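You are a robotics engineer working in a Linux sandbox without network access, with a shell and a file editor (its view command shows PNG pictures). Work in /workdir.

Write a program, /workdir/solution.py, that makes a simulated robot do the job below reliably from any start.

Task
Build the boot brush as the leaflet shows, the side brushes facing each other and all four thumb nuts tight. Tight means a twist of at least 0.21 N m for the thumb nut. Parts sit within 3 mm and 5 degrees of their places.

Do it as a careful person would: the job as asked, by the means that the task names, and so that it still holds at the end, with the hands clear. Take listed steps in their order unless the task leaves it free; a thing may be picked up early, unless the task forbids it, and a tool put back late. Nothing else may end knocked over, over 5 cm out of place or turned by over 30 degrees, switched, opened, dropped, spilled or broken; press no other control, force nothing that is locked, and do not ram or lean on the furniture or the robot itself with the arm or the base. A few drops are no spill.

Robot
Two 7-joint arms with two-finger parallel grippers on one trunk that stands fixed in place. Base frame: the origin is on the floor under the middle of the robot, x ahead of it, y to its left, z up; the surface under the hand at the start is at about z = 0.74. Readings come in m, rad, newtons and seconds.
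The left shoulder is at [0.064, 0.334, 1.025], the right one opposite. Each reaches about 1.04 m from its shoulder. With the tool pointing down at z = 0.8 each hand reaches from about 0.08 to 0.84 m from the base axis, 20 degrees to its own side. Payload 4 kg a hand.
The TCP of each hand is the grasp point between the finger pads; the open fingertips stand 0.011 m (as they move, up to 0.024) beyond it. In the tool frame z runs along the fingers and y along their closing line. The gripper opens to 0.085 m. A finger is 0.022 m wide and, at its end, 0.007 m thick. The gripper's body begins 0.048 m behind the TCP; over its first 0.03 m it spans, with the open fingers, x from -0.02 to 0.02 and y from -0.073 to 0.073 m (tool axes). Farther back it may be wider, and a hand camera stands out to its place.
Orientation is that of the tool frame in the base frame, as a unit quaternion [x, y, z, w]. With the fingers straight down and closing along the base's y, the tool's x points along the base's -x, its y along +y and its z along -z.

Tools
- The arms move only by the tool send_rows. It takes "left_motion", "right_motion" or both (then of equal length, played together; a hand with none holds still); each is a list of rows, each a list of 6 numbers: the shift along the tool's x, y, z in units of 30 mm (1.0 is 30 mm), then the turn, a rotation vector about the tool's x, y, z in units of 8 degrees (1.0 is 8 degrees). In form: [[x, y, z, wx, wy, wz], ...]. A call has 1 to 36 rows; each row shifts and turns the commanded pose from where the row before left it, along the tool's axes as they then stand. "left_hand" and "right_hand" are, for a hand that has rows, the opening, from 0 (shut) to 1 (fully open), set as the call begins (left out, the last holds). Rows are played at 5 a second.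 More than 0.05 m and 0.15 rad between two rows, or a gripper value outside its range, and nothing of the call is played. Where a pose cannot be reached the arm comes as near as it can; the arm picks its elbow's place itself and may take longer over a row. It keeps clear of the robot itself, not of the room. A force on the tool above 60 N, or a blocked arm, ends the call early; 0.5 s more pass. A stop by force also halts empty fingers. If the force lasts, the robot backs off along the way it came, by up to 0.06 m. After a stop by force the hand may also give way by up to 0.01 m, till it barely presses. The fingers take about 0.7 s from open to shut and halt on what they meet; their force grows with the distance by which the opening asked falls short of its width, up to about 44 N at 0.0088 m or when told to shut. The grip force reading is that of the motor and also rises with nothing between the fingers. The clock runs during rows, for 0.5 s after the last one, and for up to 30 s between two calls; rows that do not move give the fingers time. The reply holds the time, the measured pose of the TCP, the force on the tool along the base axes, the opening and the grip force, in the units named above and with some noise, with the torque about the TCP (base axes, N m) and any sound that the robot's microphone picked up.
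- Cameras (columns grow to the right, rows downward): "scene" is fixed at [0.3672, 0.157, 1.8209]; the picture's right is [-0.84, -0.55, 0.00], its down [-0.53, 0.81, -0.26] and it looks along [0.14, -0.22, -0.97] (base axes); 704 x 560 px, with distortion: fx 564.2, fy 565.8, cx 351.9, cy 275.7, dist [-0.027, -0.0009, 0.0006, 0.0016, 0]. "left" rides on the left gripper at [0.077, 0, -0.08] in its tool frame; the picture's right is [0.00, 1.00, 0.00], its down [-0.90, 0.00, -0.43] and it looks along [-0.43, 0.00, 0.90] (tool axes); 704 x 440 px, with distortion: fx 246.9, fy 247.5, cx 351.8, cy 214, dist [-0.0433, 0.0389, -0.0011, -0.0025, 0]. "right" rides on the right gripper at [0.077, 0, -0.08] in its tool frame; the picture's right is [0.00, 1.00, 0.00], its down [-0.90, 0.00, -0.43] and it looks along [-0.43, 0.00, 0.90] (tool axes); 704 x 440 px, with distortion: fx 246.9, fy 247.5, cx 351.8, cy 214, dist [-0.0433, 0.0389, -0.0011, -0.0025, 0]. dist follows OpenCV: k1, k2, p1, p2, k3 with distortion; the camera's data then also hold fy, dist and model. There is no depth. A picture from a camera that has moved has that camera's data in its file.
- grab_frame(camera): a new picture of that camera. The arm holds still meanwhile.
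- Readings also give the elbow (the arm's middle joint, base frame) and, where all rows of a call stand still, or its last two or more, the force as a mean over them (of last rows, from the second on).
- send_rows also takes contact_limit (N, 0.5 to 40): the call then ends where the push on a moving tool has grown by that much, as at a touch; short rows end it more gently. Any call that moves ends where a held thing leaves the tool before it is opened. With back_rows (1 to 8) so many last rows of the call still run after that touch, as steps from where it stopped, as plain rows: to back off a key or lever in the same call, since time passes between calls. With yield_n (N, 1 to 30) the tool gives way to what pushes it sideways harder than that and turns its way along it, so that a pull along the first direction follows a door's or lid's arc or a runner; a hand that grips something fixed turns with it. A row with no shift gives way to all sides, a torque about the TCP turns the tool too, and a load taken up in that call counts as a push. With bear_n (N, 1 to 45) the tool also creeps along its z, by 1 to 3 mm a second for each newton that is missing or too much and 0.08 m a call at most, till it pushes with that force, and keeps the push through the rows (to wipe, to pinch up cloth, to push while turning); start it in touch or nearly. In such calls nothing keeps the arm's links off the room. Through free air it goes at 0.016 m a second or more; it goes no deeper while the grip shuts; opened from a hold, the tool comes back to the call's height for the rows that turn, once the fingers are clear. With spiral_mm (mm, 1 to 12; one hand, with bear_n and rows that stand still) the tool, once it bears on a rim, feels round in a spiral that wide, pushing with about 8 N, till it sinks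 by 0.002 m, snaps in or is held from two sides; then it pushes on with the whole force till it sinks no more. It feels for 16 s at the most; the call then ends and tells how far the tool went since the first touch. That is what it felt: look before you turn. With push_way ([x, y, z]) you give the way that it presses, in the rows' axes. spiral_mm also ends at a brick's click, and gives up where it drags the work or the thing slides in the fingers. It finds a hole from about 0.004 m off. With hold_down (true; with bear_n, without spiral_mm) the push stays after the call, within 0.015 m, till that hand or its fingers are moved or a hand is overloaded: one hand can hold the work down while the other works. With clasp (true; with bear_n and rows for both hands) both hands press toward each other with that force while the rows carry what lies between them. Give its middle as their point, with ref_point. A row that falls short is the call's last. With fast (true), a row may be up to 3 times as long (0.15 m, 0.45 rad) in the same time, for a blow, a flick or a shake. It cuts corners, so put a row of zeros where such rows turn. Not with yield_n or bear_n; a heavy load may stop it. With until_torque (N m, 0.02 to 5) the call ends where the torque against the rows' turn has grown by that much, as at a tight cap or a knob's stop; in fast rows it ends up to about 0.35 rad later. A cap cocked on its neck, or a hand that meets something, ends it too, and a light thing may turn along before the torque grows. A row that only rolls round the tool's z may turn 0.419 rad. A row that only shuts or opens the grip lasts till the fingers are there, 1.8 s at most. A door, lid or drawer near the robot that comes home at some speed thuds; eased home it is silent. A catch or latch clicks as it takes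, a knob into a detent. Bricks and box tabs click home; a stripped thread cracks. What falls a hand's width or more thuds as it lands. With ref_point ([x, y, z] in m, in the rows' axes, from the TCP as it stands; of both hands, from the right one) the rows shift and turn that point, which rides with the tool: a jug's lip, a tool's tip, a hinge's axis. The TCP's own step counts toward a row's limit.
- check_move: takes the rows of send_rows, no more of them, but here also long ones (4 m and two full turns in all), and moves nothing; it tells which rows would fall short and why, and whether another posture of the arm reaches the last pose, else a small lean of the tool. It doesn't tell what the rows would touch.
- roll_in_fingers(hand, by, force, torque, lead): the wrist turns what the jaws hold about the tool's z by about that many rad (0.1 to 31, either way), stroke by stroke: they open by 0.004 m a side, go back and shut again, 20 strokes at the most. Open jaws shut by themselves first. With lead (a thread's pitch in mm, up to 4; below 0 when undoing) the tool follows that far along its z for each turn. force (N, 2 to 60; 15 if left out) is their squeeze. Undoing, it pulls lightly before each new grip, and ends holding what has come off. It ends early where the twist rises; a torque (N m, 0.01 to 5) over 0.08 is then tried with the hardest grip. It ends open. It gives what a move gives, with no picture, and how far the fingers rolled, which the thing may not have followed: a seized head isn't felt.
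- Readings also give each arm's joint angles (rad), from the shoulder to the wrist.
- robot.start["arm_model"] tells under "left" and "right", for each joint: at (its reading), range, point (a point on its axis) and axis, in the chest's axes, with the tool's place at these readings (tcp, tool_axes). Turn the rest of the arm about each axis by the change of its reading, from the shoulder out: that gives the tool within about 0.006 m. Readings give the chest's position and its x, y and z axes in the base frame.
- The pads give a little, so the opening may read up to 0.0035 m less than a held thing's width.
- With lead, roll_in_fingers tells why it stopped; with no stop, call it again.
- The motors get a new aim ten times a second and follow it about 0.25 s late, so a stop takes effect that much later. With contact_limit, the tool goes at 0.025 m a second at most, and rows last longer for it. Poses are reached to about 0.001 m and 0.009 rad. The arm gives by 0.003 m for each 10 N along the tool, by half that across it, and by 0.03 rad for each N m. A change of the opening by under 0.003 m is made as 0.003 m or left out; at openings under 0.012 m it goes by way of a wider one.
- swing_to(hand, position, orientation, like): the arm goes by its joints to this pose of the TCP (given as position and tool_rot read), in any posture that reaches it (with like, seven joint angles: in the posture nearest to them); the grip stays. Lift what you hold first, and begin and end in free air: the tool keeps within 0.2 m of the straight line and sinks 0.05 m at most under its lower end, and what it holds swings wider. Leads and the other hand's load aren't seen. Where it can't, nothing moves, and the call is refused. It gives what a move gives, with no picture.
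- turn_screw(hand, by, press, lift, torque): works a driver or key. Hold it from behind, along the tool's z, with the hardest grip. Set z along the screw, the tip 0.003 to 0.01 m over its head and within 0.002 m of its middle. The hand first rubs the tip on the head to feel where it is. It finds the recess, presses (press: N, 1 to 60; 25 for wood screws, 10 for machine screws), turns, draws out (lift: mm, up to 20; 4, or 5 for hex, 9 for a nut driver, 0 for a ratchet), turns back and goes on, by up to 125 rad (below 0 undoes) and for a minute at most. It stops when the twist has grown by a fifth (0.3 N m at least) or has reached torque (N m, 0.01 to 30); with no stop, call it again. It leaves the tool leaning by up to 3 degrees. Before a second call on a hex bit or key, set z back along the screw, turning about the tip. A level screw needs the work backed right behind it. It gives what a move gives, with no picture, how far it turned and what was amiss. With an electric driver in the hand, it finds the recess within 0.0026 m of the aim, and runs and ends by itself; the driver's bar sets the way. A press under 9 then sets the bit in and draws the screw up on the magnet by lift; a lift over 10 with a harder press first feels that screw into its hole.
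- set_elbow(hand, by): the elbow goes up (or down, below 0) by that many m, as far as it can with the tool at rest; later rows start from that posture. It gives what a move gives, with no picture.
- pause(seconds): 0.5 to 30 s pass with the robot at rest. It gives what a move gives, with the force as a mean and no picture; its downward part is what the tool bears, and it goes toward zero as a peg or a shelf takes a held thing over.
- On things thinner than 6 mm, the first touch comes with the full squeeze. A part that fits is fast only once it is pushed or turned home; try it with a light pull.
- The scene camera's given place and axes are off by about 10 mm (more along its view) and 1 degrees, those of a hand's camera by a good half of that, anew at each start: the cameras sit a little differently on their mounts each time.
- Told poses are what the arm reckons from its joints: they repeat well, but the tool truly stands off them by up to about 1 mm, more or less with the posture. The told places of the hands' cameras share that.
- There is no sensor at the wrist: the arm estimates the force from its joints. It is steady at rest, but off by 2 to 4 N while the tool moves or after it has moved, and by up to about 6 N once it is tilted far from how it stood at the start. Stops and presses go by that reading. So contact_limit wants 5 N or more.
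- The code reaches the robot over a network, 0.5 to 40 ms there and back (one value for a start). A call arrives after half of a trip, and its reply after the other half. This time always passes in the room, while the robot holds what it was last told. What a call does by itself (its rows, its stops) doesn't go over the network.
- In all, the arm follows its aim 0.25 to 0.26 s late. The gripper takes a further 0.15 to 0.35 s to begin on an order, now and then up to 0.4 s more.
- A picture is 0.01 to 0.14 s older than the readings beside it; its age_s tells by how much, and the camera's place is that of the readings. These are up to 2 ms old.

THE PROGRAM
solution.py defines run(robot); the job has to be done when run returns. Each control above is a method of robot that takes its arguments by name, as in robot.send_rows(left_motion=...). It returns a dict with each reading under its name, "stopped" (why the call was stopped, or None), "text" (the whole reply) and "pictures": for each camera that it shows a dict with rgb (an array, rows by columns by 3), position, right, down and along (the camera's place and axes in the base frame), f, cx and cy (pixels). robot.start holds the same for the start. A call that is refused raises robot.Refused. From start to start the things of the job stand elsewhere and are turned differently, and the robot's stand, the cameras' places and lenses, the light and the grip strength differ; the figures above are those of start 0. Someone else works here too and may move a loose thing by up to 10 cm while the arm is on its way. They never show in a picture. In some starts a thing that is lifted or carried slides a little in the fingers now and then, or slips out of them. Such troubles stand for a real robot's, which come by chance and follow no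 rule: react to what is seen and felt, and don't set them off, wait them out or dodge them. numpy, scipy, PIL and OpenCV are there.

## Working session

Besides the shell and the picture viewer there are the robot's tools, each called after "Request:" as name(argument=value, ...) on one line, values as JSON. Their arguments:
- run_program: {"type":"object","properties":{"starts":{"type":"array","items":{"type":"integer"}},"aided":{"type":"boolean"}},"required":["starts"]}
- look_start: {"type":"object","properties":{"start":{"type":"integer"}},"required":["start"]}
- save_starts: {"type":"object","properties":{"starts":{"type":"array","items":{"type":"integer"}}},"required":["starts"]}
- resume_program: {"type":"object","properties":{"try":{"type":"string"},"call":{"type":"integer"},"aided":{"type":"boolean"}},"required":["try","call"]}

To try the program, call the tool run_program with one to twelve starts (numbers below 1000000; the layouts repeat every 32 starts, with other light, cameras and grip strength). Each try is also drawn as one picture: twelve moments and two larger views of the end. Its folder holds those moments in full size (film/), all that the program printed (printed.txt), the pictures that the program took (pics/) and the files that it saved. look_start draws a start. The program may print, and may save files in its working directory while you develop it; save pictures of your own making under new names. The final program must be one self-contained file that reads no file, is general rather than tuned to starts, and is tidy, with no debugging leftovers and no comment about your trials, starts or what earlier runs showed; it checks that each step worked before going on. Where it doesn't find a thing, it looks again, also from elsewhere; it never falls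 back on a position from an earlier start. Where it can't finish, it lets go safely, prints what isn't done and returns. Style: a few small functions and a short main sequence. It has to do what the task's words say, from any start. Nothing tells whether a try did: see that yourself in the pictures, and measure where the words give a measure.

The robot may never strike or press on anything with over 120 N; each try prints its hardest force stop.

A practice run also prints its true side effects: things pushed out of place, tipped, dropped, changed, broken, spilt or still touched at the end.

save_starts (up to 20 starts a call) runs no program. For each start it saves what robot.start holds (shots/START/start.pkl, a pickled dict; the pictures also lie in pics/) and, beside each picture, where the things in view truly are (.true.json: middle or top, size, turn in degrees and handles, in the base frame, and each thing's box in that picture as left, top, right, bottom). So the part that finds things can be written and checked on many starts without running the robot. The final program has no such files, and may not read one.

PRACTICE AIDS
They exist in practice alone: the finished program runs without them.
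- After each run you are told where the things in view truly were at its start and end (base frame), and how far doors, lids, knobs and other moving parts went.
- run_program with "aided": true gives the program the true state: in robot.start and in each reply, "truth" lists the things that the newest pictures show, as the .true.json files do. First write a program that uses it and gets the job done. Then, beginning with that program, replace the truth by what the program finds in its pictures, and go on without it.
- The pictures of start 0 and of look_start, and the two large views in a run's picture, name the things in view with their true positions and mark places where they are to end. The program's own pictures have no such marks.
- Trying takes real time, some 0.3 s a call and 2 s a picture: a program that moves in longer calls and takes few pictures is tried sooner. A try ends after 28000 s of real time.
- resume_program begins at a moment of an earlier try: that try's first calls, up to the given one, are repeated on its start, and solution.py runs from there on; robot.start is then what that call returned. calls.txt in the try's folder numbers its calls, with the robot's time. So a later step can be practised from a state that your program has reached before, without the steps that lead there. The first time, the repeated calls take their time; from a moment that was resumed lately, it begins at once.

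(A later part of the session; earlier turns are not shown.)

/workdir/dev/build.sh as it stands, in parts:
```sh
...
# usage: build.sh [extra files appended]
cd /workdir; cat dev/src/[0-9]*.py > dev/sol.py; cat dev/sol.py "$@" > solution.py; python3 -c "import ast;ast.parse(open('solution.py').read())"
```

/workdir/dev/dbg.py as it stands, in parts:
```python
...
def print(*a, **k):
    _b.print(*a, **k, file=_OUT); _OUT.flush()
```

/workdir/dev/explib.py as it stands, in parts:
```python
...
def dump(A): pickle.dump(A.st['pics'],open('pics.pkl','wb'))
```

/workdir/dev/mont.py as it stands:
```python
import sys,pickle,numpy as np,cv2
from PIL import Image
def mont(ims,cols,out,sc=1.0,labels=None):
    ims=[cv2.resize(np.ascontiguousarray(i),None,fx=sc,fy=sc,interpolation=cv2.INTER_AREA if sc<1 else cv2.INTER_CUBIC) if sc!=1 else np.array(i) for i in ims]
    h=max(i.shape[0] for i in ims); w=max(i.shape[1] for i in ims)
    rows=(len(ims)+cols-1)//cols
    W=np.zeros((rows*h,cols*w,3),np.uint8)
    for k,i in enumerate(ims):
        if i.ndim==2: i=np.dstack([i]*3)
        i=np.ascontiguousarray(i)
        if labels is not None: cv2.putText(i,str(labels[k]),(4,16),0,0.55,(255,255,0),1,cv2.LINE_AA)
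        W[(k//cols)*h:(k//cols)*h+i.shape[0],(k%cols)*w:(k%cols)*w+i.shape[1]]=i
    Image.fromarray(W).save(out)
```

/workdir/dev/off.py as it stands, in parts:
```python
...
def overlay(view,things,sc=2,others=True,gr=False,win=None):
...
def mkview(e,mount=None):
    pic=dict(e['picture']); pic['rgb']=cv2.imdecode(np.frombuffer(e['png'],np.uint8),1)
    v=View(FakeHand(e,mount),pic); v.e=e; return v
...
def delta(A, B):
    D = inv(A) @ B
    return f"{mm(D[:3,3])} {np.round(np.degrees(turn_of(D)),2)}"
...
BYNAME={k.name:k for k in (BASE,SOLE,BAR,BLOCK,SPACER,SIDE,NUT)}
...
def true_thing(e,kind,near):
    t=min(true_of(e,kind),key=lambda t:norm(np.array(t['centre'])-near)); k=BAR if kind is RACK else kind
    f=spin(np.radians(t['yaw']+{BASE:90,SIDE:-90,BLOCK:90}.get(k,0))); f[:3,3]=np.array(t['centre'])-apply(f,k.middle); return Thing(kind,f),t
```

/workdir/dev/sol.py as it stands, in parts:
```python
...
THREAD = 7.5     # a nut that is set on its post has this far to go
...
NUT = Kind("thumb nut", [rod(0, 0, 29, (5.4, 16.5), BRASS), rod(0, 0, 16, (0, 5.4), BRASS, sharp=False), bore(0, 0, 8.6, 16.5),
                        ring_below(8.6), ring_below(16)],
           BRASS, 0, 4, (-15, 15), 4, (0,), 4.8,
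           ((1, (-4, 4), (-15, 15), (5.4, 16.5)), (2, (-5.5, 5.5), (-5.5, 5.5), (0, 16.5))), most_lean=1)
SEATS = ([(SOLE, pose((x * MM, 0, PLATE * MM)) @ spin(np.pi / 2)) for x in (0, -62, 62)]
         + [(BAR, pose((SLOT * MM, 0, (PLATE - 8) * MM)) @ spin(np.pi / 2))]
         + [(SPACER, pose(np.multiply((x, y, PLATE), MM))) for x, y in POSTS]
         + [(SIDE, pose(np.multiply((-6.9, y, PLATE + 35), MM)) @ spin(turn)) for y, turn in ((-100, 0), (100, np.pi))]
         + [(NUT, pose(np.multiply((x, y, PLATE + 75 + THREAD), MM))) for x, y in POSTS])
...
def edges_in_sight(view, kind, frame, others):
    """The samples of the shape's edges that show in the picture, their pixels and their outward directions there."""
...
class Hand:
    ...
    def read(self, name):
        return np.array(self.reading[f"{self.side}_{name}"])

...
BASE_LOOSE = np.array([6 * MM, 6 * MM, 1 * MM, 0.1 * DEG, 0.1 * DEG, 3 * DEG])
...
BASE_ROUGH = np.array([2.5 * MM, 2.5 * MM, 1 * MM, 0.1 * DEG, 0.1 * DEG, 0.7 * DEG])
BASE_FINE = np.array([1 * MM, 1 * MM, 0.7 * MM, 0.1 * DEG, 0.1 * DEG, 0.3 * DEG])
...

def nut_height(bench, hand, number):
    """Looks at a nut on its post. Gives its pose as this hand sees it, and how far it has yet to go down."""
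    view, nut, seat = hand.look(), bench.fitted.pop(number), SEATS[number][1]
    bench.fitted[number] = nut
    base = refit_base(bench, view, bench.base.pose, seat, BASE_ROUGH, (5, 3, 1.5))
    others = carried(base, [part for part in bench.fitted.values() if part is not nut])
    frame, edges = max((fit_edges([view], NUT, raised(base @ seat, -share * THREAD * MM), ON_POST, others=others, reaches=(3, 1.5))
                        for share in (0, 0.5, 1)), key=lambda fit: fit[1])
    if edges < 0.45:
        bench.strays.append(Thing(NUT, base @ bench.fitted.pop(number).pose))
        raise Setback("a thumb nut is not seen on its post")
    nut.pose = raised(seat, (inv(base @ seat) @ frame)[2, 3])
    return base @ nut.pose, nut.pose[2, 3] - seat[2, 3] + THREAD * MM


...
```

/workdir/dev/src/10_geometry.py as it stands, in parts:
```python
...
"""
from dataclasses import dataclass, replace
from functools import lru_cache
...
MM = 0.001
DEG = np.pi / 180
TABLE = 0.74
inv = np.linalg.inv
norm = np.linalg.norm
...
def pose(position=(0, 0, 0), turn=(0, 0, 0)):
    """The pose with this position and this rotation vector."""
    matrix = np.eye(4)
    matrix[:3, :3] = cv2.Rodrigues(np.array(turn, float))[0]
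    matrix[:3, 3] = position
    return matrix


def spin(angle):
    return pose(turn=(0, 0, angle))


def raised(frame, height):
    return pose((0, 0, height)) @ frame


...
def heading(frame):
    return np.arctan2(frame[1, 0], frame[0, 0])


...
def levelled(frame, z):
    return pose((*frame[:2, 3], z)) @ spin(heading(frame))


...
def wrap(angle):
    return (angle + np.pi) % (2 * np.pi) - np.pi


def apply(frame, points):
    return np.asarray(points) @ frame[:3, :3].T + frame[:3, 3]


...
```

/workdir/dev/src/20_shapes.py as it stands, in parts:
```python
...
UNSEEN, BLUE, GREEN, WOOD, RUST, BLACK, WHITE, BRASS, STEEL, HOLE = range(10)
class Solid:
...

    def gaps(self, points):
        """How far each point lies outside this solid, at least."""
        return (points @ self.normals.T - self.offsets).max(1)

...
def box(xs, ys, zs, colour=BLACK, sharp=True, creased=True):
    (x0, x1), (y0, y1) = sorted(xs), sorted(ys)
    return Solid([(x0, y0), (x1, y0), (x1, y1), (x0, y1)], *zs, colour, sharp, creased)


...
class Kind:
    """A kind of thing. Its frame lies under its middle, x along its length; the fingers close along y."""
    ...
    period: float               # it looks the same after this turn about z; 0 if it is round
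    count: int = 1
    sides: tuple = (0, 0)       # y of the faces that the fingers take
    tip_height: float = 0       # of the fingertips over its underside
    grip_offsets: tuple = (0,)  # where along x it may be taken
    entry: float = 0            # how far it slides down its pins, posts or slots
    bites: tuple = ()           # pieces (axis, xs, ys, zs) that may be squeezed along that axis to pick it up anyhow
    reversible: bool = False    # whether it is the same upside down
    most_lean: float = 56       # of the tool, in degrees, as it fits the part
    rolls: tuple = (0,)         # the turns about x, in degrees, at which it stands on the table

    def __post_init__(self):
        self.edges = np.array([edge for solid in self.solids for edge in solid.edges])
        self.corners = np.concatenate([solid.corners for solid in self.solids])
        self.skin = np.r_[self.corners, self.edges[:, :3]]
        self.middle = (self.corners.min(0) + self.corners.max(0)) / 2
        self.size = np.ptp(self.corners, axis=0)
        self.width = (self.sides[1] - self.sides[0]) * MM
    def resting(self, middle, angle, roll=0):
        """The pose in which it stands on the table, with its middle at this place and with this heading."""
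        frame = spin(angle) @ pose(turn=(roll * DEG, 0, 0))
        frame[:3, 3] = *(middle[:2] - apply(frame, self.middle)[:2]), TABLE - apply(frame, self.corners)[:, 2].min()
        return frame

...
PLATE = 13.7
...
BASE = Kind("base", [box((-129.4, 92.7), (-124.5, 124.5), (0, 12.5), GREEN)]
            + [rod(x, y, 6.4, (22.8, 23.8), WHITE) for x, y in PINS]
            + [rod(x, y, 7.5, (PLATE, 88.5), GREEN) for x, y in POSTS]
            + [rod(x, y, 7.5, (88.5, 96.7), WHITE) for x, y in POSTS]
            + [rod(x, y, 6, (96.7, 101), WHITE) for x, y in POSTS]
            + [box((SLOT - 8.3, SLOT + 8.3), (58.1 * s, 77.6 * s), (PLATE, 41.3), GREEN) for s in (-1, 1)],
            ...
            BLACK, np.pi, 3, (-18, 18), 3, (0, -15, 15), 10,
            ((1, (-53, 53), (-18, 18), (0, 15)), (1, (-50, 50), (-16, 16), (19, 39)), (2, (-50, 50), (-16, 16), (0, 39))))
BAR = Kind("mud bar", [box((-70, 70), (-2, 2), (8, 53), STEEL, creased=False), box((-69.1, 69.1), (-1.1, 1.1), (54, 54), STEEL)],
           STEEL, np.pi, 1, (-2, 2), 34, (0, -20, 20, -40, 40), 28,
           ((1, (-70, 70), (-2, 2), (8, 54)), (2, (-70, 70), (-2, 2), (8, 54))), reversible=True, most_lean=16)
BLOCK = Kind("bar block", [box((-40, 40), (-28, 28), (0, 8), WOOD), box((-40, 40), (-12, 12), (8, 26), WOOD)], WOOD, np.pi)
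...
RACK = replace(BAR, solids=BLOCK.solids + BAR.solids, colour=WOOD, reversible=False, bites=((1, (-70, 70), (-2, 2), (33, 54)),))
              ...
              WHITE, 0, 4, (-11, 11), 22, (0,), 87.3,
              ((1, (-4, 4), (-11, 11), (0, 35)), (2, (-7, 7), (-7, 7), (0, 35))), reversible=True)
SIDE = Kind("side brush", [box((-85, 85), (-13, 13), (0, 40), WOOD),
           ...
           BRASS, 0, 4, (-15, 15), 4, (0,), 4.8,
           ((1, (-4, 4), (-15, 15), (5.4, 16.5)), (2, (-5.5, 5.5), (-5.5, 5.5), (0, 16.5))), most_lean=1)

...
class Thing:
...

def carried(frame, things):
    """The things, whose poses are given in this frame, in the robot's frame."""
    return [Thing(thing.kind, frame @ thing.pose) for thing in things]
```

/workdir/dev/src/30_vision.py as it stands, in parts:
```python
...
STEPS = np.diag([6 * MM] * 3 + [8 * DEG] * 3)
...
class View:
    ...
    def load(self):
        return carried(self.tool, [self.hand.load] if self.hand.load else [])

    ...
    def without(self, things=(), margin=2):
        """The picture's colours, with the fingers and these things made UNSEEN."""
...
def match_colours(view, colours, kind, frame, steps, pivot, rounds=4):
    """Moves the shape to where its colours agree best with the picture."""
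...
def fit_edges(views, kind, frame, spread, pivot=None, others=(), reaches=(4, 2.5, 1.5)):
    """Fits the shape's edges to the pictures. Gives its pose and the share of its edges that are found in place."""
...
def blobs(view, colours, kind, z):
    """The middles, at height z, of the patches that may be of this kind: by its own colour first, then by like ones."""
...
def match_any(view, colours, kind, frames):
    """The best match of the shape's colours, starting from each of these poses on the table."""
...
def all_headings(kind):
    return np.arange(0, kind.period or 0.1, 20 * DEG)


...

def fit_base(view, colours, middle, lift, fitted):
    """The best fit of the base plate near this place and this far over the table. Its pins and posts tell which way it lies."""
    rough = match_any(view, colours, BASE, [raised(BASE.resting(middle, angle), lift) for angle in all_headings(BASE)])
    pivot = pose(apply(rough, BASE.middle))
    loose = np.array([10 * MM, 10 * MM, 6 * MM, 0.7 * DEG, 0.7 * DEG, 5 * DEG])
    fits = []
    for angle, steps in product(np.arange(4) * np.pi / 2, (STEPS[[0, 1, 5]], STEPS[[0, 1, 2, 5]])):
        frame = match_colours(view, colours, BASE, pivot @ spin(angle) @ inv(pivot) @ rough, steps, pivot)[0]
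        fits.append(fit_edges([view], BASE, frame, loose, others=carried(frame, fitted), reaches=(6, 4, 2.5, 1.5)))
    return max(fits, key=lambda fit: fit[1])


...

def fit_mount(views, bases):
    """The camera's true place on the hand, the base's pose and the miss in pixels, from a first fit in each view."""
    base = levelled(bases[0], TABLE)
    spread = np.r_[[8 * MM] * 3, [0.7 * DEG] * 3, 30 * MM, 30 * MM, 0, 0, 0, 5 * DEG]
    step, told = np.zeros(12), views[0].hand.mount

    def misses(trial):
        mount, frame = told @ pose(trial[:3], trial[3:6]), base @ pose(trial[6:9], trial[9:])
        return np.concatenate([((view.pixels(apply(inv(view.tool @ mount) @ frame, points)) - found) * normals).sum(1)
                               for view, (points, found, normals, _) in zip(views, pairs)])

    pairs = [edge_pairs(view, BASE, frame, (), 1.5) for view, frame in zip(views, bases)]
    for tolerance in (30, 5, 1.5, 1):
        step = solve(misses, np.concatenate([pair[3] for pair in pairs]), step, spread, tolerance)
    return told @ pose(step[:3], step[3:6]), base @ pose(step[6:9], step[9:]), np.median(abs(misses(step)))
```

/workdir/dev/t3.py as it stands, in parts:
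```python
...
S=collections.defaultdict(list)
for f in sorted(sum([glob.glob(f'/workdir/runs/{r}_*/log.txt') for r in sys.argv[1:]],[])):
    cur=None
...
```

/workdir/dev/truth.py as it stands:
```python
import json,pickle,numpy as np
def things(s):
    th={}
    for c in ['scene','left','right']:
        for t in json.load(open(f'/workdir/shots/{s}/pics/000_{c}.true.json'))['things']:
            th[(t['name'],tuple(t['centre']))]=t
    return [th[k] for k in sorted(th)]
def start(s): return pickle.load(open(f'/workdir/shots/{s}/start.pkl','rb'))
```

View /workdir/dev/o.png

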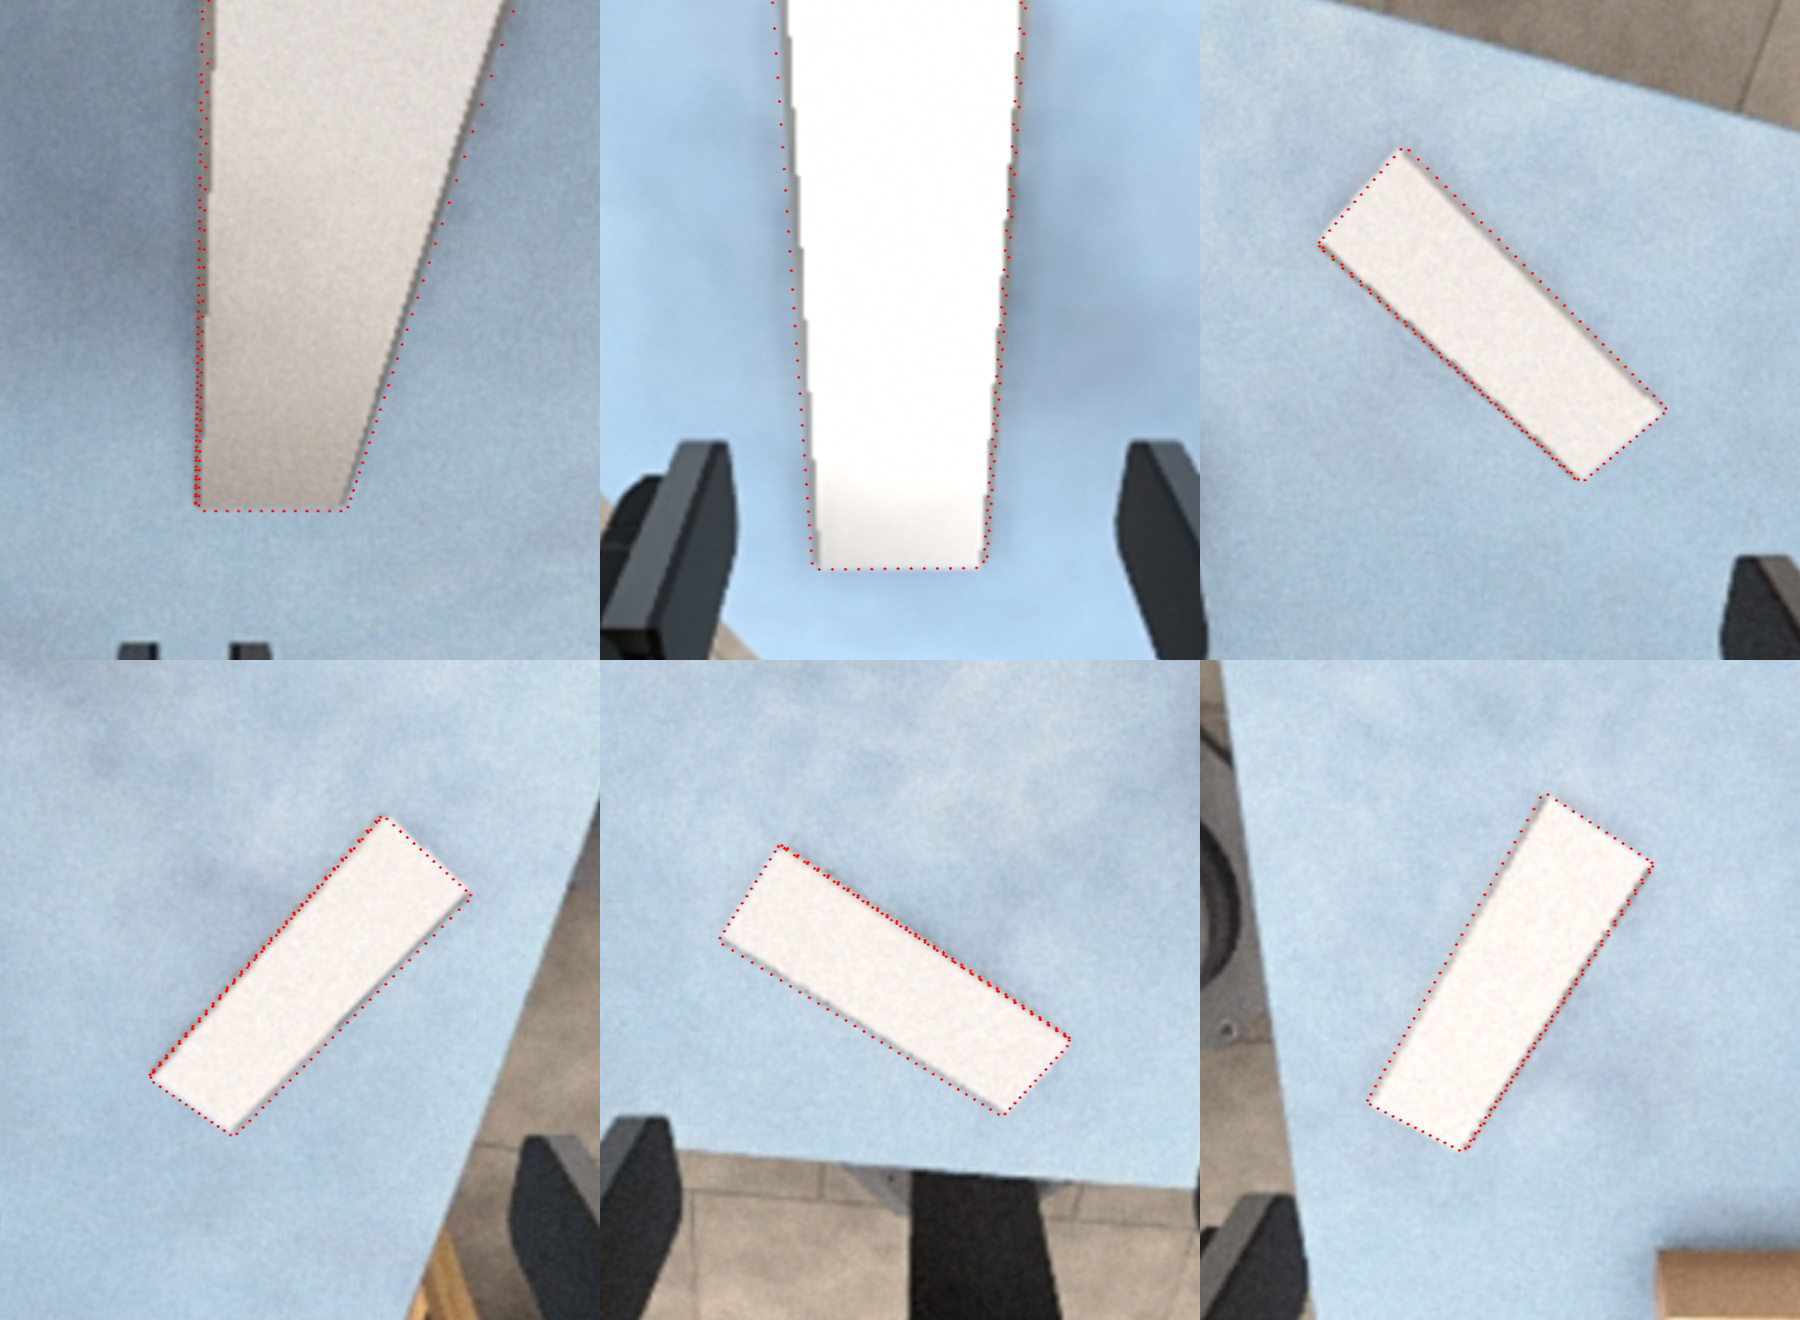

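```bash
cd /workdir; cp -r dev/src dev/src_v2; python3 - <<'E'
import re
def sub(f,a,b,n=1):
    p='dev/src/'+f; s=open(p).read(); assert s.count(a)>=1,(f,a); assert n==0 or s.count(a)==n,(f,a,s.count(a)); open(p,'w').write(s.replace(a,b))
sub('10_geometry.py','from dataclasses import','from copy import copy\nfrom dataclasses import')
sub('20_shapes.py','''    def gaps(self, points):''','''    def moved(self, frame):
        other, turn = copy(self), frame[:3, :3].T
        other.corners, other.normals = apply(frame, self.corners), self.normals @ turn
        other.offsets = self.offsets + other.normals @ frame[:3, 3]
        other.edges = [np.r_[apply(frame, edge[:3]), (edge[3:12].reshape(3, 3) @ turn).ravel(), edge[12:]] for edge in self.edges]
        return other

    def gaps(self, points):''')
sub('20_shapes.py','''    most_lean: float = 56       # of the tool, in degrees, as it fits the part
''','''    slack: float = 10           # how far above its seat it may seem to stop and yet be home
    most_lean: float = 56       # of the tool, in degrees, as it fits the part
''')
sub('20_shapes.py','''(2, (-50, 50), (-16, 16), (0, 39))))''','''(2, (-50, 50), (-16, 16), (0, 39))), slack=5.5)''')
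sub('20_shapes.py','''BAR = Kind("mud bar", [box((-70, 70), (-2, 2), (8, 53), STEEL, creased=False), box((-69.1, 69.1), (-1.1, 1.1), (54, 54), STEEL)],''',
'''BAR = Kind("mud bar", [box((-70, 70), (-2, 2), (9.2, 52.8), STEEL, creased=False),
                       box((-69.1, 69.1), (-1.1, 1.1), (8, 8), UNSEEN, sharp=False), box((-69.1, 69.1), (-1.1, 1.1), (54, 54), STEEL)],''')
sub('20_shapes.py','reversible=True, most_lean=16)','reversible=True)')
sub('20_shapes.py','(0, 16.5))), most_lean=1)','(0, 16.5))), slack=1.3, most_lean=1)')
sub('20_shapes.py','''def carried(frame, things):''','''def assembly(parts):
    """The base with these parts on it, as one shape."""
    return replace(BASE, solids=BASE.solids + [solid.moved(part.pose) for part in parts for solid in part.kind.solids])


def carried(frame, things):''')
# vision
p='dev/src/30_vision.py'; s=open(p).read()
a=s.index('def fit_base('); b=s.index('def fit_mount(')
s=s[:a]+'''def fit_base(view, colours, shape, middle, lift):
    """The best fit of the base near this place and this far over the table. Its pins and posts tell which way it lies."""
    rough = match_any(view, colours, shape, [raised(shape.resting(middle, angle), lift) for angle in all_headings(shape)])
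    pivot = pose(apply(rough, shape.middle))
    loose = np.array([10 * MM, 10 * MM, 6 * MM, 0.7 * DEG, 0.7 * DEG, 5 * DEG])
    fits = []
    for angle, steps in product(np.arange(4) * np.pi / 2, (STEPS[[0, 1, 5]], STEPS[[0, 1, 2, 5]])):
        frame = match_colours(view, colours, shape, pivot @ spin(angle) @ inv(pivot) @ rough, steps, pivot)[0]
        fits.append(fit_edges([view], shape, frame, loose, reaches=(6, 4, 2.5, 1.5)))
    return max(fits, key=lambda fit: fit[1])


def find_base(view, shape=BASE):
    """The base's pose in one picture, or None. To a camera that is not calibrated it may seem too high or too low."""
    colours = view.without(margin=12)
    best, most = None, 0.65
    for lift in np.array([0, 12, -12, 24, -24]) * MM:
        for middle in blobs(view, colours, shape, TABLE + PLATE * MM + lift):
            frame, edges = fit_base(view, colours, shape, middle, lift)
            if edges > most:
                best, most = frame, edges
        if most > 0.75:
            break
    return best


'''+s[b:]
open(p,'w').write(s)
E
cat > dev/t5.py <<'E'
from off import *
import re
from multiprocessing import Pool
def one(s):
    d=f'/workdir/runs/024_start{s}'; L=pickle.load(open(d+'/views.pkl','rb')); out=[]
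    for k,e in enumerate(L):
        if 'recover' in e['where'] and 'views_round' in e['where'] and 'track_down' not in e['where']:
            st=next((x['shows'] for x in L[k::-1] if 'shows' in x),None)
            if not st: continue
            v=mkview(e); tr,t=true_thing(e,BASE,np.zeros(3)); T=levelled(tr.pose,TABLE)
            if abs(wrap(heading(T)-heading(st['base'])))>1: T=st['base']
            parts=[Thing(BYNAME[n],p) for n,p in st['fitted'].values()]; sh=assembly(parts)
            loose=[Thing(BYNAME.get(n,RACK),p) for n,p in st['loose']]
            t0=time.time(); r=[]
            for dx,dy in ((0,0),(6,0),(0,-10),(-8,8)):
                f,ed=fit_edges([v],sh,pose((dx*MM,dy*MM,0))@T,BASE_LOOSE,others=loose,reaches=(9,6,4,2.5,1.5)); r.append(f"{norm(f[:2,3]-T[:2,3])*1e3:.1f}/{ed:.2f}")
            t1=time.time(); f=find_base(v,sh)
            out.append(f"{s} v{k} n{len(parts)} {r} t{(t1-t0)/4:.2f} find {None if f is None else delta(T,f)} t{time.time()-t1:.1f}")
            if len(out)>5: break
    return out
if __name__=='__main__':
    for o in Pool(2).map(one,(256,257,258,259,260,261,262,263,264,269,278,280)): print(*o,sep='\n')
E
cd dev; bash build.sh; OMP_NUM_THREADS=1 OPENBLAS_NUM_THREADS=1 python3 t5.py
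```

```text
256 v75 n11 ['1.1/0.79', '2.1/0.48', '10.1/0.47', '8.0/0.34'] t0.17 find [-0.84 -0.75 -0.07] [ 0.14  0.19 -0.28] t5.2
256 v86 n11 ['1.0/0.77', '1.6/0.50', '10.8/0.47', '9.4/0.33'] t0.16 find [-0.85 -0.65 -0.25] [ 0.17  0.19 -0.27] t5.4
256 v87 n11 ['0.4/0.78', '0.4/0.77', '10.8/0.40', '7.7/0.49'] t0.17 find None t0.0
256 v88 n11 ['0.9/0.79', '1.0/0.79', '11.0/0.52', '8.3/0.34'] t0.16 find None t0.0
256 v89 n11 ['0.9/0.82', '1.3/0.55', '9.6/0.44', '7.8/0.45'] t0.16 find None t0.0
256 v108 n11 ['1.1/0.81', '1.5/0.56', '9.4/0.49', '7.8/0.43'] t0.17 find [-0.83 -0.71 -0.3 ] [ 0.17  0.24 -0.26] t5.3
257 v52 n5 ['1.1/0.79', '1.1/0.79', '6.9/0.43', '1.1/0.80'] t0.14 find [-1.1  -0.2   0.05] [-0.15  0.14 -0.44] t1.8
257 v106 n13 ['0.7/0.79', '0.7/0.79', '10.2/0.48', '4.3/0.34'] t0.16 find None t0.0
257 v107 n13 ['0.8/0.80', '0.8/0.81', '10.4/0.49', '1.6/0.57'] t0.17 find None t0.0
257 v108 n13 ['0.8/0.83', '0.8/0.84', '9.1/0.45', '3.0/0.41'] t0.17 find None t0.0
257 v109 n13 ['0.7/0.80', '0.8/0.80', '10.7/0.49', '2.0/0.58'] t0.17 find None t0.0
257 v110 n13 ['0.9/0.82', '1.0/0.82', '11.2/0.49', '2.3/0.54'] t0.17 find None t0.0
258 v30 n2 ['0.2/0.85', '0.2/0.85', '6.3/0.49', '5.9/0.41'] t0.12 find [-0.09  0.19  0.04] [ 0.   -0.01 -0.43] t1.5
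258 v38 n2 ['0.0/0.86', '0.0/0.86', '4.5/0.42', '6.1/0.42'] t0.12 find [0.03 0.02 0.25] [-0.01  0.03 -0.42] t1.5
258 v45 n2 ['0.1/0.86', '0.1/0.85', '6.6/0.47', '6.2/0.40'] t0.12 find [0.06 0.01 0.2 ] [ 0.02  0.07 -0.43] t1.5
258 v109 n12 ['0.3/0.79', '6.8/0.43', '1.2/0.61', '5.4/0.37'] t0.15 find None t0.1
258 v112 n12 ['0.1/0.81', '7.4/0.50', '1.7/0.57', '5.2/0.36'] t0.16 find None t0.1
258 v123 n13 ['0.4/0.81', '0.7/0.76', '1.0/0.61', '4.8/0.38'] t0.16 find None t0.1


261 v85 n12 ['0.4/0.75', '0.4/0.76', '9.4/0.37', '10.3/0.21'] t0.17 find [0.14 0.32 1.07] [-0.15 -0.1  -0.1 ] t8.9
261 v111 n13 ['0.4/0.73', '0.4/0.74', '8.4/0.37', '10.2/0.20'] t0.17 find [0.35 0.17 0.72] [-0.16 -0.06 -0.09] t2.9
262 v61 n7 ['1.5/0.81', '1.5/0.81', '8.1/0.39', '10.8/0.33'] t0.14 find [0.87 1.23 0.03] [ 0.1  -0.03 -0.13] t2.0
262 v89 n11 ['1.6/0.78', '1.6/0.78', '9.2/0.50', '12.5/0.35'] t0.16 find [1.12 1.2  1.02] [ 0.04 -0.01 -0.18] t2.7
263 v102 n13 ['0.9/0.72', '0.9/0.72', '8.4/0.38', '9.9/0.24'] t0.18 find [-0.18 -0.86  0.69] [-0.01 -0.05  0.26] t8.7
264 v33 n1 ['1.0/0.90', '1.0/0.90', '1.0/0.90', '1.0/0.90'] t0.12 find [ 0.68 -0.76 -0.01] [-0.   -0.01 -0.03] t1.4
264 v73 n7 ['1.0/0.82', '1.0/0.82', '5.1/0.43', '1.0/0.82'] t0.15 find [ 0.15 -0.98  0.08] [ 0.05 -0.   -0.03] t1.9
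264 v119 n12 ['0.9/0.71', '0.9/0.71', '7.9/0.45', '7.8/0.47'] t0.16 find [ 0.4  -0.91  0.76] [-0.05 -0.45 -0.08] t10.7
264 v130 n13 ['0.9/0.74', '0.9/0.74', '9.6/0.42', '9.3/0.42'] t0.17 find None t0.0
264 v151 n13 ['0.9/0.75', '0.9/0.75', '8.9/0.48', '8.5/0.44'] t0.17 find [ 0.47 -0.78  0.5 ] [ 0.16 -0.34 -0.04] t11.5
264 v156 n13 ['1.1/0.75', '1.1/0.75', '9.9/0.48', '7.8/0.44'] t0.17 find None t0.0
269 v44 n4 ['0.7/0.80', '0.7/0.81', '0.6/0.79', '0.7/0.80'] t0.15 find [-0.47 -0.46 -0.2 ] [ 0.04 -0.04 -0.34] t1.7
269 v98 n12 ['0.8/0.71', '0.8/0.72', '10.0/0.39', '9.8/0.42'] t0.18 find [-0.34 -0.44  0.65] [ 0.26 -0.62 -0.36] t12.3
278 v100 n13 ['0.9/0.71', '0.9/0.71', '6.4/0.38', '8.9/0.34'] t0.18 find None t0.0
280 v40 n2 ['1.0/0.84', '1.0/0.84', '2.1/0.54', '1.1/0.65'] t0.12 find [-0.67 -0.75  0.03] [-0.03  0.06 -0.04] t1.5
280 v54 n3 ['1.0/0.84', '0.9/0.84', '3.9/0.41', '6.3/0.33'] t0.12 find [-0.75 -0.63  0.18] [-0.05  0.06 -0.08] t1.8
280 v61 n3 ['0.8/0.82', '0.8/0.82', '4.2/0.36', '7.0/0.28'] t0.13 find [-0.64 -0.44  0.11] [-0.04  0.   -0.05] t1.8
280 v88 n3 ['1.0/0.82', '0.9/0.82', '3.5/0.39', '6.3/0.31'] t0.14 find [-0.66 -0.67  0.27] [ 0.02 -0.05 -0.1 ] t1.8
280 v113 n3 ['0.8/0.83', '0.8/0.83', '4.1/0.38', '6.3/0.30'] t0.13 find [-0.43 -0.64  0.25] [ 0.03 -0.09 -0.07] t1.8
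280 v138 n3 ['0.8/0.84', '0.8/0.84', '4.1/0.40', '6.2/0.33'] t0.16 find [-0.48 -0.67  0.23] [-0.04 -0.02 -0.09] t1.9
```

```bash
cd /workdir; cat > dev/t6.py <<'E'
from off import *
import re
from multiprocessing import Pool
def one(s):
    d=f'/workdir/runs/024_start{s}'; L=pickle.load(open(d+'/views.pkl','rb')); out=[]
    num=None; seq=[]
    for l in open(d+'/log.txt'):
        m=re.match(r"== (\d+)",l)
        if m: num=int(m[1])
        m=re.match(r"  refit_base \[v(\d+)",l)
        if m: seq.append((int(m[1]),num))
    nums=dict(seq)
    for k,e in enumerate(L):
        w=e['where']
        if not ('aim' in w or 'nut_height' in w): continue
        n=nums.get(k,nums.get(k-1)); 
        st=next((x['shows'] for x in L[k::-1] if 'shows' in x),None)
        if n is None: continue
        v=mkview(e); kind,seat=SEATS[n]; base=st['base']
        parts=[Thing(*SEATS[i]) for i in range(min(n,10))]+[Thing(NUT,raised(SEATS[i][1],-THREAD*MM)) for i in range(10,n)]
        loose=[Thing(BYNAME.get(x,RACK),p) for x,p in st['loose'] if norm(p[:3,3]-st['pose'][:3,3])>.001]
        tag='nut'
        if 'aim' in w:
            fine='aim' in L[k-1]['where']; kk=k if fine else k+1; tag='fine' if fine else 'rough'
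            if 'aim' not in L[kk]['where']: continue
            v.hand.load=Thing(kind,inv(mkview(L[kk]).tool)@raised(base@seat,(kind.entry+11)*MM))
        else: loose.append(Thing(NUT,raised(base@seat,-4*MM)))
        piv=pose((base@seat)[:3,3]); res=[]
        for off in ((0,0,0),(.002,-.002,0)):
            b0=pose(off)@base
            b1,e1=fit_edges([v],assembly(parts),b0,BASE_ROUGH,piv,loose+v.load,(5,3,1.5))
            oth=carried(b1,parts)+loose+v.load
            b2,e2=fit_edges([v],BASE,b1,BASE_FINE,piv,oth,(2.5,1.5)); res.append(b2)
            if not any(off): E=(e1,e2,len(edges_in_sight(v,assembly(parts),b1,loose+v.load)[0]),len(edges_in_sight(v,BASE,b1,oth)[0]),norm((b2@seat-b1@seat)[:2,3])*1e3)
        b3,e3=fit_edges([v],BASE,base,BASE_ROUGH,piv,oth,(5,3,1.5))
        out.append((kind.name,tag,s,k,*E,norm((res[0]@seat-res[1]@seat)[:2,3])*1e3,norm((res[0]@seat-b3@seat)[:2,3])*1e3))
    return out
if __name__=='__main__':
    R=sum(Pool(2).map(one,(256,257,258,259,260,261,262,263,264,269,278,280)),[])
    pickle.dump(R,open('/tmp/t6.pkl','wb'))
    for key in sorted({r[:2] for r in R}):
        A=np.array([r[2:] for r in R if r[:2]==key],float)
        print(key,len(A),'asm edges min %.2f p10 %.2f | base edges min %.2f | n asm min %d base min %d | fine shift med %.2f max %.2f | start dep max %.2f | vs old med %.2f max %.2f'%(A[:,2].min(),np.percentile(A[:,2],10),A[:,3].min(),A[:,4].min(),A[:,5].min(),np.median(A[:,6]),A[:,6].max(),A[:,7].max(),np.median(A[:,8]),A[:,8].max()), A[A[:,2].argsort()[:2],:2].astype(int).tolist())
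E
cd dev; OMP_NUM_THREADS=1 OPENBLAS_NUM_THREADS=1 python3 t6.py
```

```text
('mud bar', 'fine') 11 asm edges min 0.67 p10 0.68 | base edges min 0.82 | n asm min 280 base min 161 | fine shift med 0.10 max 1.01 | start dep max 0.36 | vs old med 0.02 max 0.09 [[262, 37], [263, 37]]
('mud bar', 'rough') 11 asm edges min 0.73 p10 0.74 | base edges min 0.82 | n asm min 548 base min 391 | fine shift med 0.14 max 0.19 | start dep max 0.02 | vs old med 0.02 max 0.05 [[262, 36], [261, 36]]
('side brush', 'fine') 22 asm edges min 0.63 p10 0.72 | base edges min 0.73 | n asm min 275 base min 92 | fine shift med 0.20 max 0.47 | start dep max 4.13 | vs old med 0.09 max 0.49 [[269, 80], [278, 67]]
('side brush', 'rough') 22 asm edges min 0.62 p10 0.70 | base edges min 0.74 | n asm min 288 base min 105 | fine shift med 0.20 max 0.61 | start dep max 4.41 | vs old med 0.07 max 0.45 [[269, 79], [263, 66]]
('sole brush', 'fine') 36 asm edges min 0.65 p10 0.69 | base edges min 0.69 | n asm min 126 base min 76 | fine shift med 0.06 max 1.40 | start dep max 3.82 | vs old med 0.03 max 0.36 [[280, 48], [259, 24]]
('sole brush', 'rough') 36 asm edges min 0.76 p10 0.83 | base edges min 0.81 | n asm min 317 base min 247 | fine shift med 0.02 max 0.18 | start dep max 2.46 | vs old med 0.01 max 0.05 [[258, 48], [256, 23]]
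('spacer', 'fine') 45 asm edges min 0.70 p10 0.74 | base edges min 0.75 | n asm min 43 base min 27 | fine shift med 0.12 max 0.71 | start dep max 2.29 | vs old med 0.04 max 0.56 [[263, 57], [260, 47]]
('spacer', 'rough') 44 asm edges min 0.73 p10 0.76 | base edges min 0.74 | n asm min 41 base min 20 | fine shift med 0.12 max 0.41 | start dep max 2.09 | vs old med 0.04 max 2.17 [[263, 41], [263, 56]]
('thumb nut', 'fine') 45 asm edges min 0.36 p10 0.58 | base edges min 0.00 | n asm min 223 base min 6 | fine shift med 0.36 max 1.12 | start dep max 4.39 | vs old med 0.26 max 1.96 [[256, 105], [256, 316]]
('thumb nut', 'nut') 86 asm edges min 0.56 p10 0.65 | base edges min 0.00 | n asm min 257 base min 5 | fine shift med 0.37 max 1.35 | start dep max 2.48 | vs old med 0.24 max 2.08 [[259, 95], [278, 74]]
('thumb nut', 'rough') 45 asm edges min 0.38 p10 0.59 | base edges min 0.34 | n asm min 315 base min 51 | fine shift med 0.38 max 1.04 | start dep max 3.57 | vs old med 0.20 max 1.17 [[256, 104], [256, 82]]
```

```bash
cd /workdir/dev; python3 - <<'E'
s=open('t6.py').read()
s=s.replace("b1,e1=fit_edges([v],assembly(parts),b0,BASE_ROUGH,piv,loose+v.load,(5,3,1.5))",
"sh=assembly(parts); b1,e1=max((fit_edges([v],sh,pose((x,y,0))@b0,BASE_ROUGH,piv,loose+v.load,(5,3,1.5)) for x,y in ((0,0),(.003,0),(-.003,0),(0,.003),(0,-.003))),key=lambda f:f[1])")
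s=s.replace("(256,257","(257").replace("A[A[:,2].argsort()[:2],:2]","A[(-A[:,8]).argsort()[:2],:2].astype(int).tolist(),A[(-A[:,7]).argsort()[:2],:2]")
open('t6.py','w').write(s)
E
time OMP_NUM_THREADS=1 OPENBLAS_NUM_THREADS=1 python3 t6.py
```

```text
('mud bar', 'fine') 10 asm edges min 0.69 p10 0.69 | base edges min 0.80 | n asm min 280 base min 161 | fine shift med 0.08 max 0.81 | start dep max 0.14 | vs old med 0.02 max 0.35 [[261, 37], [258, 54]] [[261, 37], [263, 37]]
('mud bar', 'rough') 10 asm edges min 0.73 p10 0.74 | base edges min 0.82 | n asm min 548 base min 391 | fine shift med 0.12 max 0.21 | start dep max 0.03 | vs old med 0.02 max 0.05 [[257, 42], [269, 39]] [[262, 36], [259, 33]]
('side brush', 'fine') 20 asm edges min 0.67 p10 0.72 | base edges min 0.71 | n asm min 265 base min 92 | fine shift med 0.17 max 0.68 | start dep max 0.29 | vs old med 0.10 max 0.52 [[269, 80], [278, 67]] [[263, 67], [264, 91]]
('side brush', 'rough') 20 asm edges min 0.62 p10 0.70 | base edges min 0.74 | n asm min 288 base min 105 | fine shift med 0.19 max 0.50 | start dep max 0.10 | vs old med 0.08 max 0.27 [[258, 83], [259, 63]] [[259, 63], [263, 66]]
('sole brush', 'fine') 33 asm edges min 0.69 p10 0.70 | base edges min 0.70 | n asm min 126 base min 76 | fine shift med 0.08 max 0.96 | start dep max 3.75 | vs old med 0.03 max 0.26 [[263, 24], [258, 49]] [[280, 48], [257, 30]]
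('sole brush', 'rough') 33 asm edges min 0.76 p10 0.84 | base edges min 0.81 | n asm min 317 base min 247 | fine shift med 0.03 max 0.19 | start dep max 0.04 | vs old med 0.01 max 0.05 [[278, 28], [269, 34]] [[280, 32], [258, 48]]
('spacer', 'fine') 41 asm edges min 0.71 p10 0.75 | base edges min 0.74 | n asm min 42 base min 26 | fine shift med 0.14 max 0.76 | start dep max 0.28 | vs old med 0.04 max 0.58 [[264, 69], [262, 58]] [[262, 57], [258, 64]]
('spacer', 'rough') 40 asm edges min 0.74 p10 0.77 | base edges min 0.74 | n asm min 42 base min 25 | fine shift med 0.13 max 0.40 | start dep max 0.07 | vs old med 0.05 max 0.50 [[257, 64], [262, 56]] [[260, 56], [262, 46]]
('thumb nut', 'fine') 41 asm edges min 0.59 p10 0.64 | base edges min 0.00 | n asm min 223 base min 6 | fine shift med 0.36 max 1.00 | start dep max 1.61 | vs old med 0.31 max 1.95 [[262, 107], [263, 88]] [[261, 72], [264, 128]]
('thumb nut', 'nut') 84 asm edges min 0.60 p10 0.67 | base edges min 0.00 | n asm min 257 base min 5 | fine shift med 0.33 max 1.12 | start dep max 0.89 | vs old med 0.25 max 2.08 [[258, 113], [258, 110]] [[258, 114], [257, 93]]
('thumb nut', 'rough') 41 asm edges min 0.60 p10 0.63 | base edges min 0.49 | n asm min 309 base min 51 | fine shift med 0.38 max 0.92 | start dep max 0.53 | vs old med 0.20 max 1.38 [[264, 127], [262, 106]] [[259, 75], [263, 87]]
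real	3m15.032s
user	5m21.968s
sys	0m1.968s
```

```bash
cd /workdir; cat > dev/t1.py <<'E'
from off import *
ims=[]
for r,k in ((262,106),(262,107),(263,87),(263,88),(264,127),(264,128)):
    L=pickle.load(open(f'/workdir/runs/024_start{r}/views.pkl','rb'))
    v=mkview(L[k]); st=next(x['shows'] for x in L[k::-1] if 'shows' in x)
    th=[Thing(BASE,st['base'])]+carried(st['base'],[Thing(BYNAME[n],p) for n,p in st['fitted'].values()])
    ims.append(overlay(v,th,1))
cv2.imwrite('/workdir/dev/o.png',np.vstack([np.hstack(ims[i:i+2]) for i in (0,2,4)])[...,::-1])
E
cd dev; python3 t1.py
```

```text
(no output)
```

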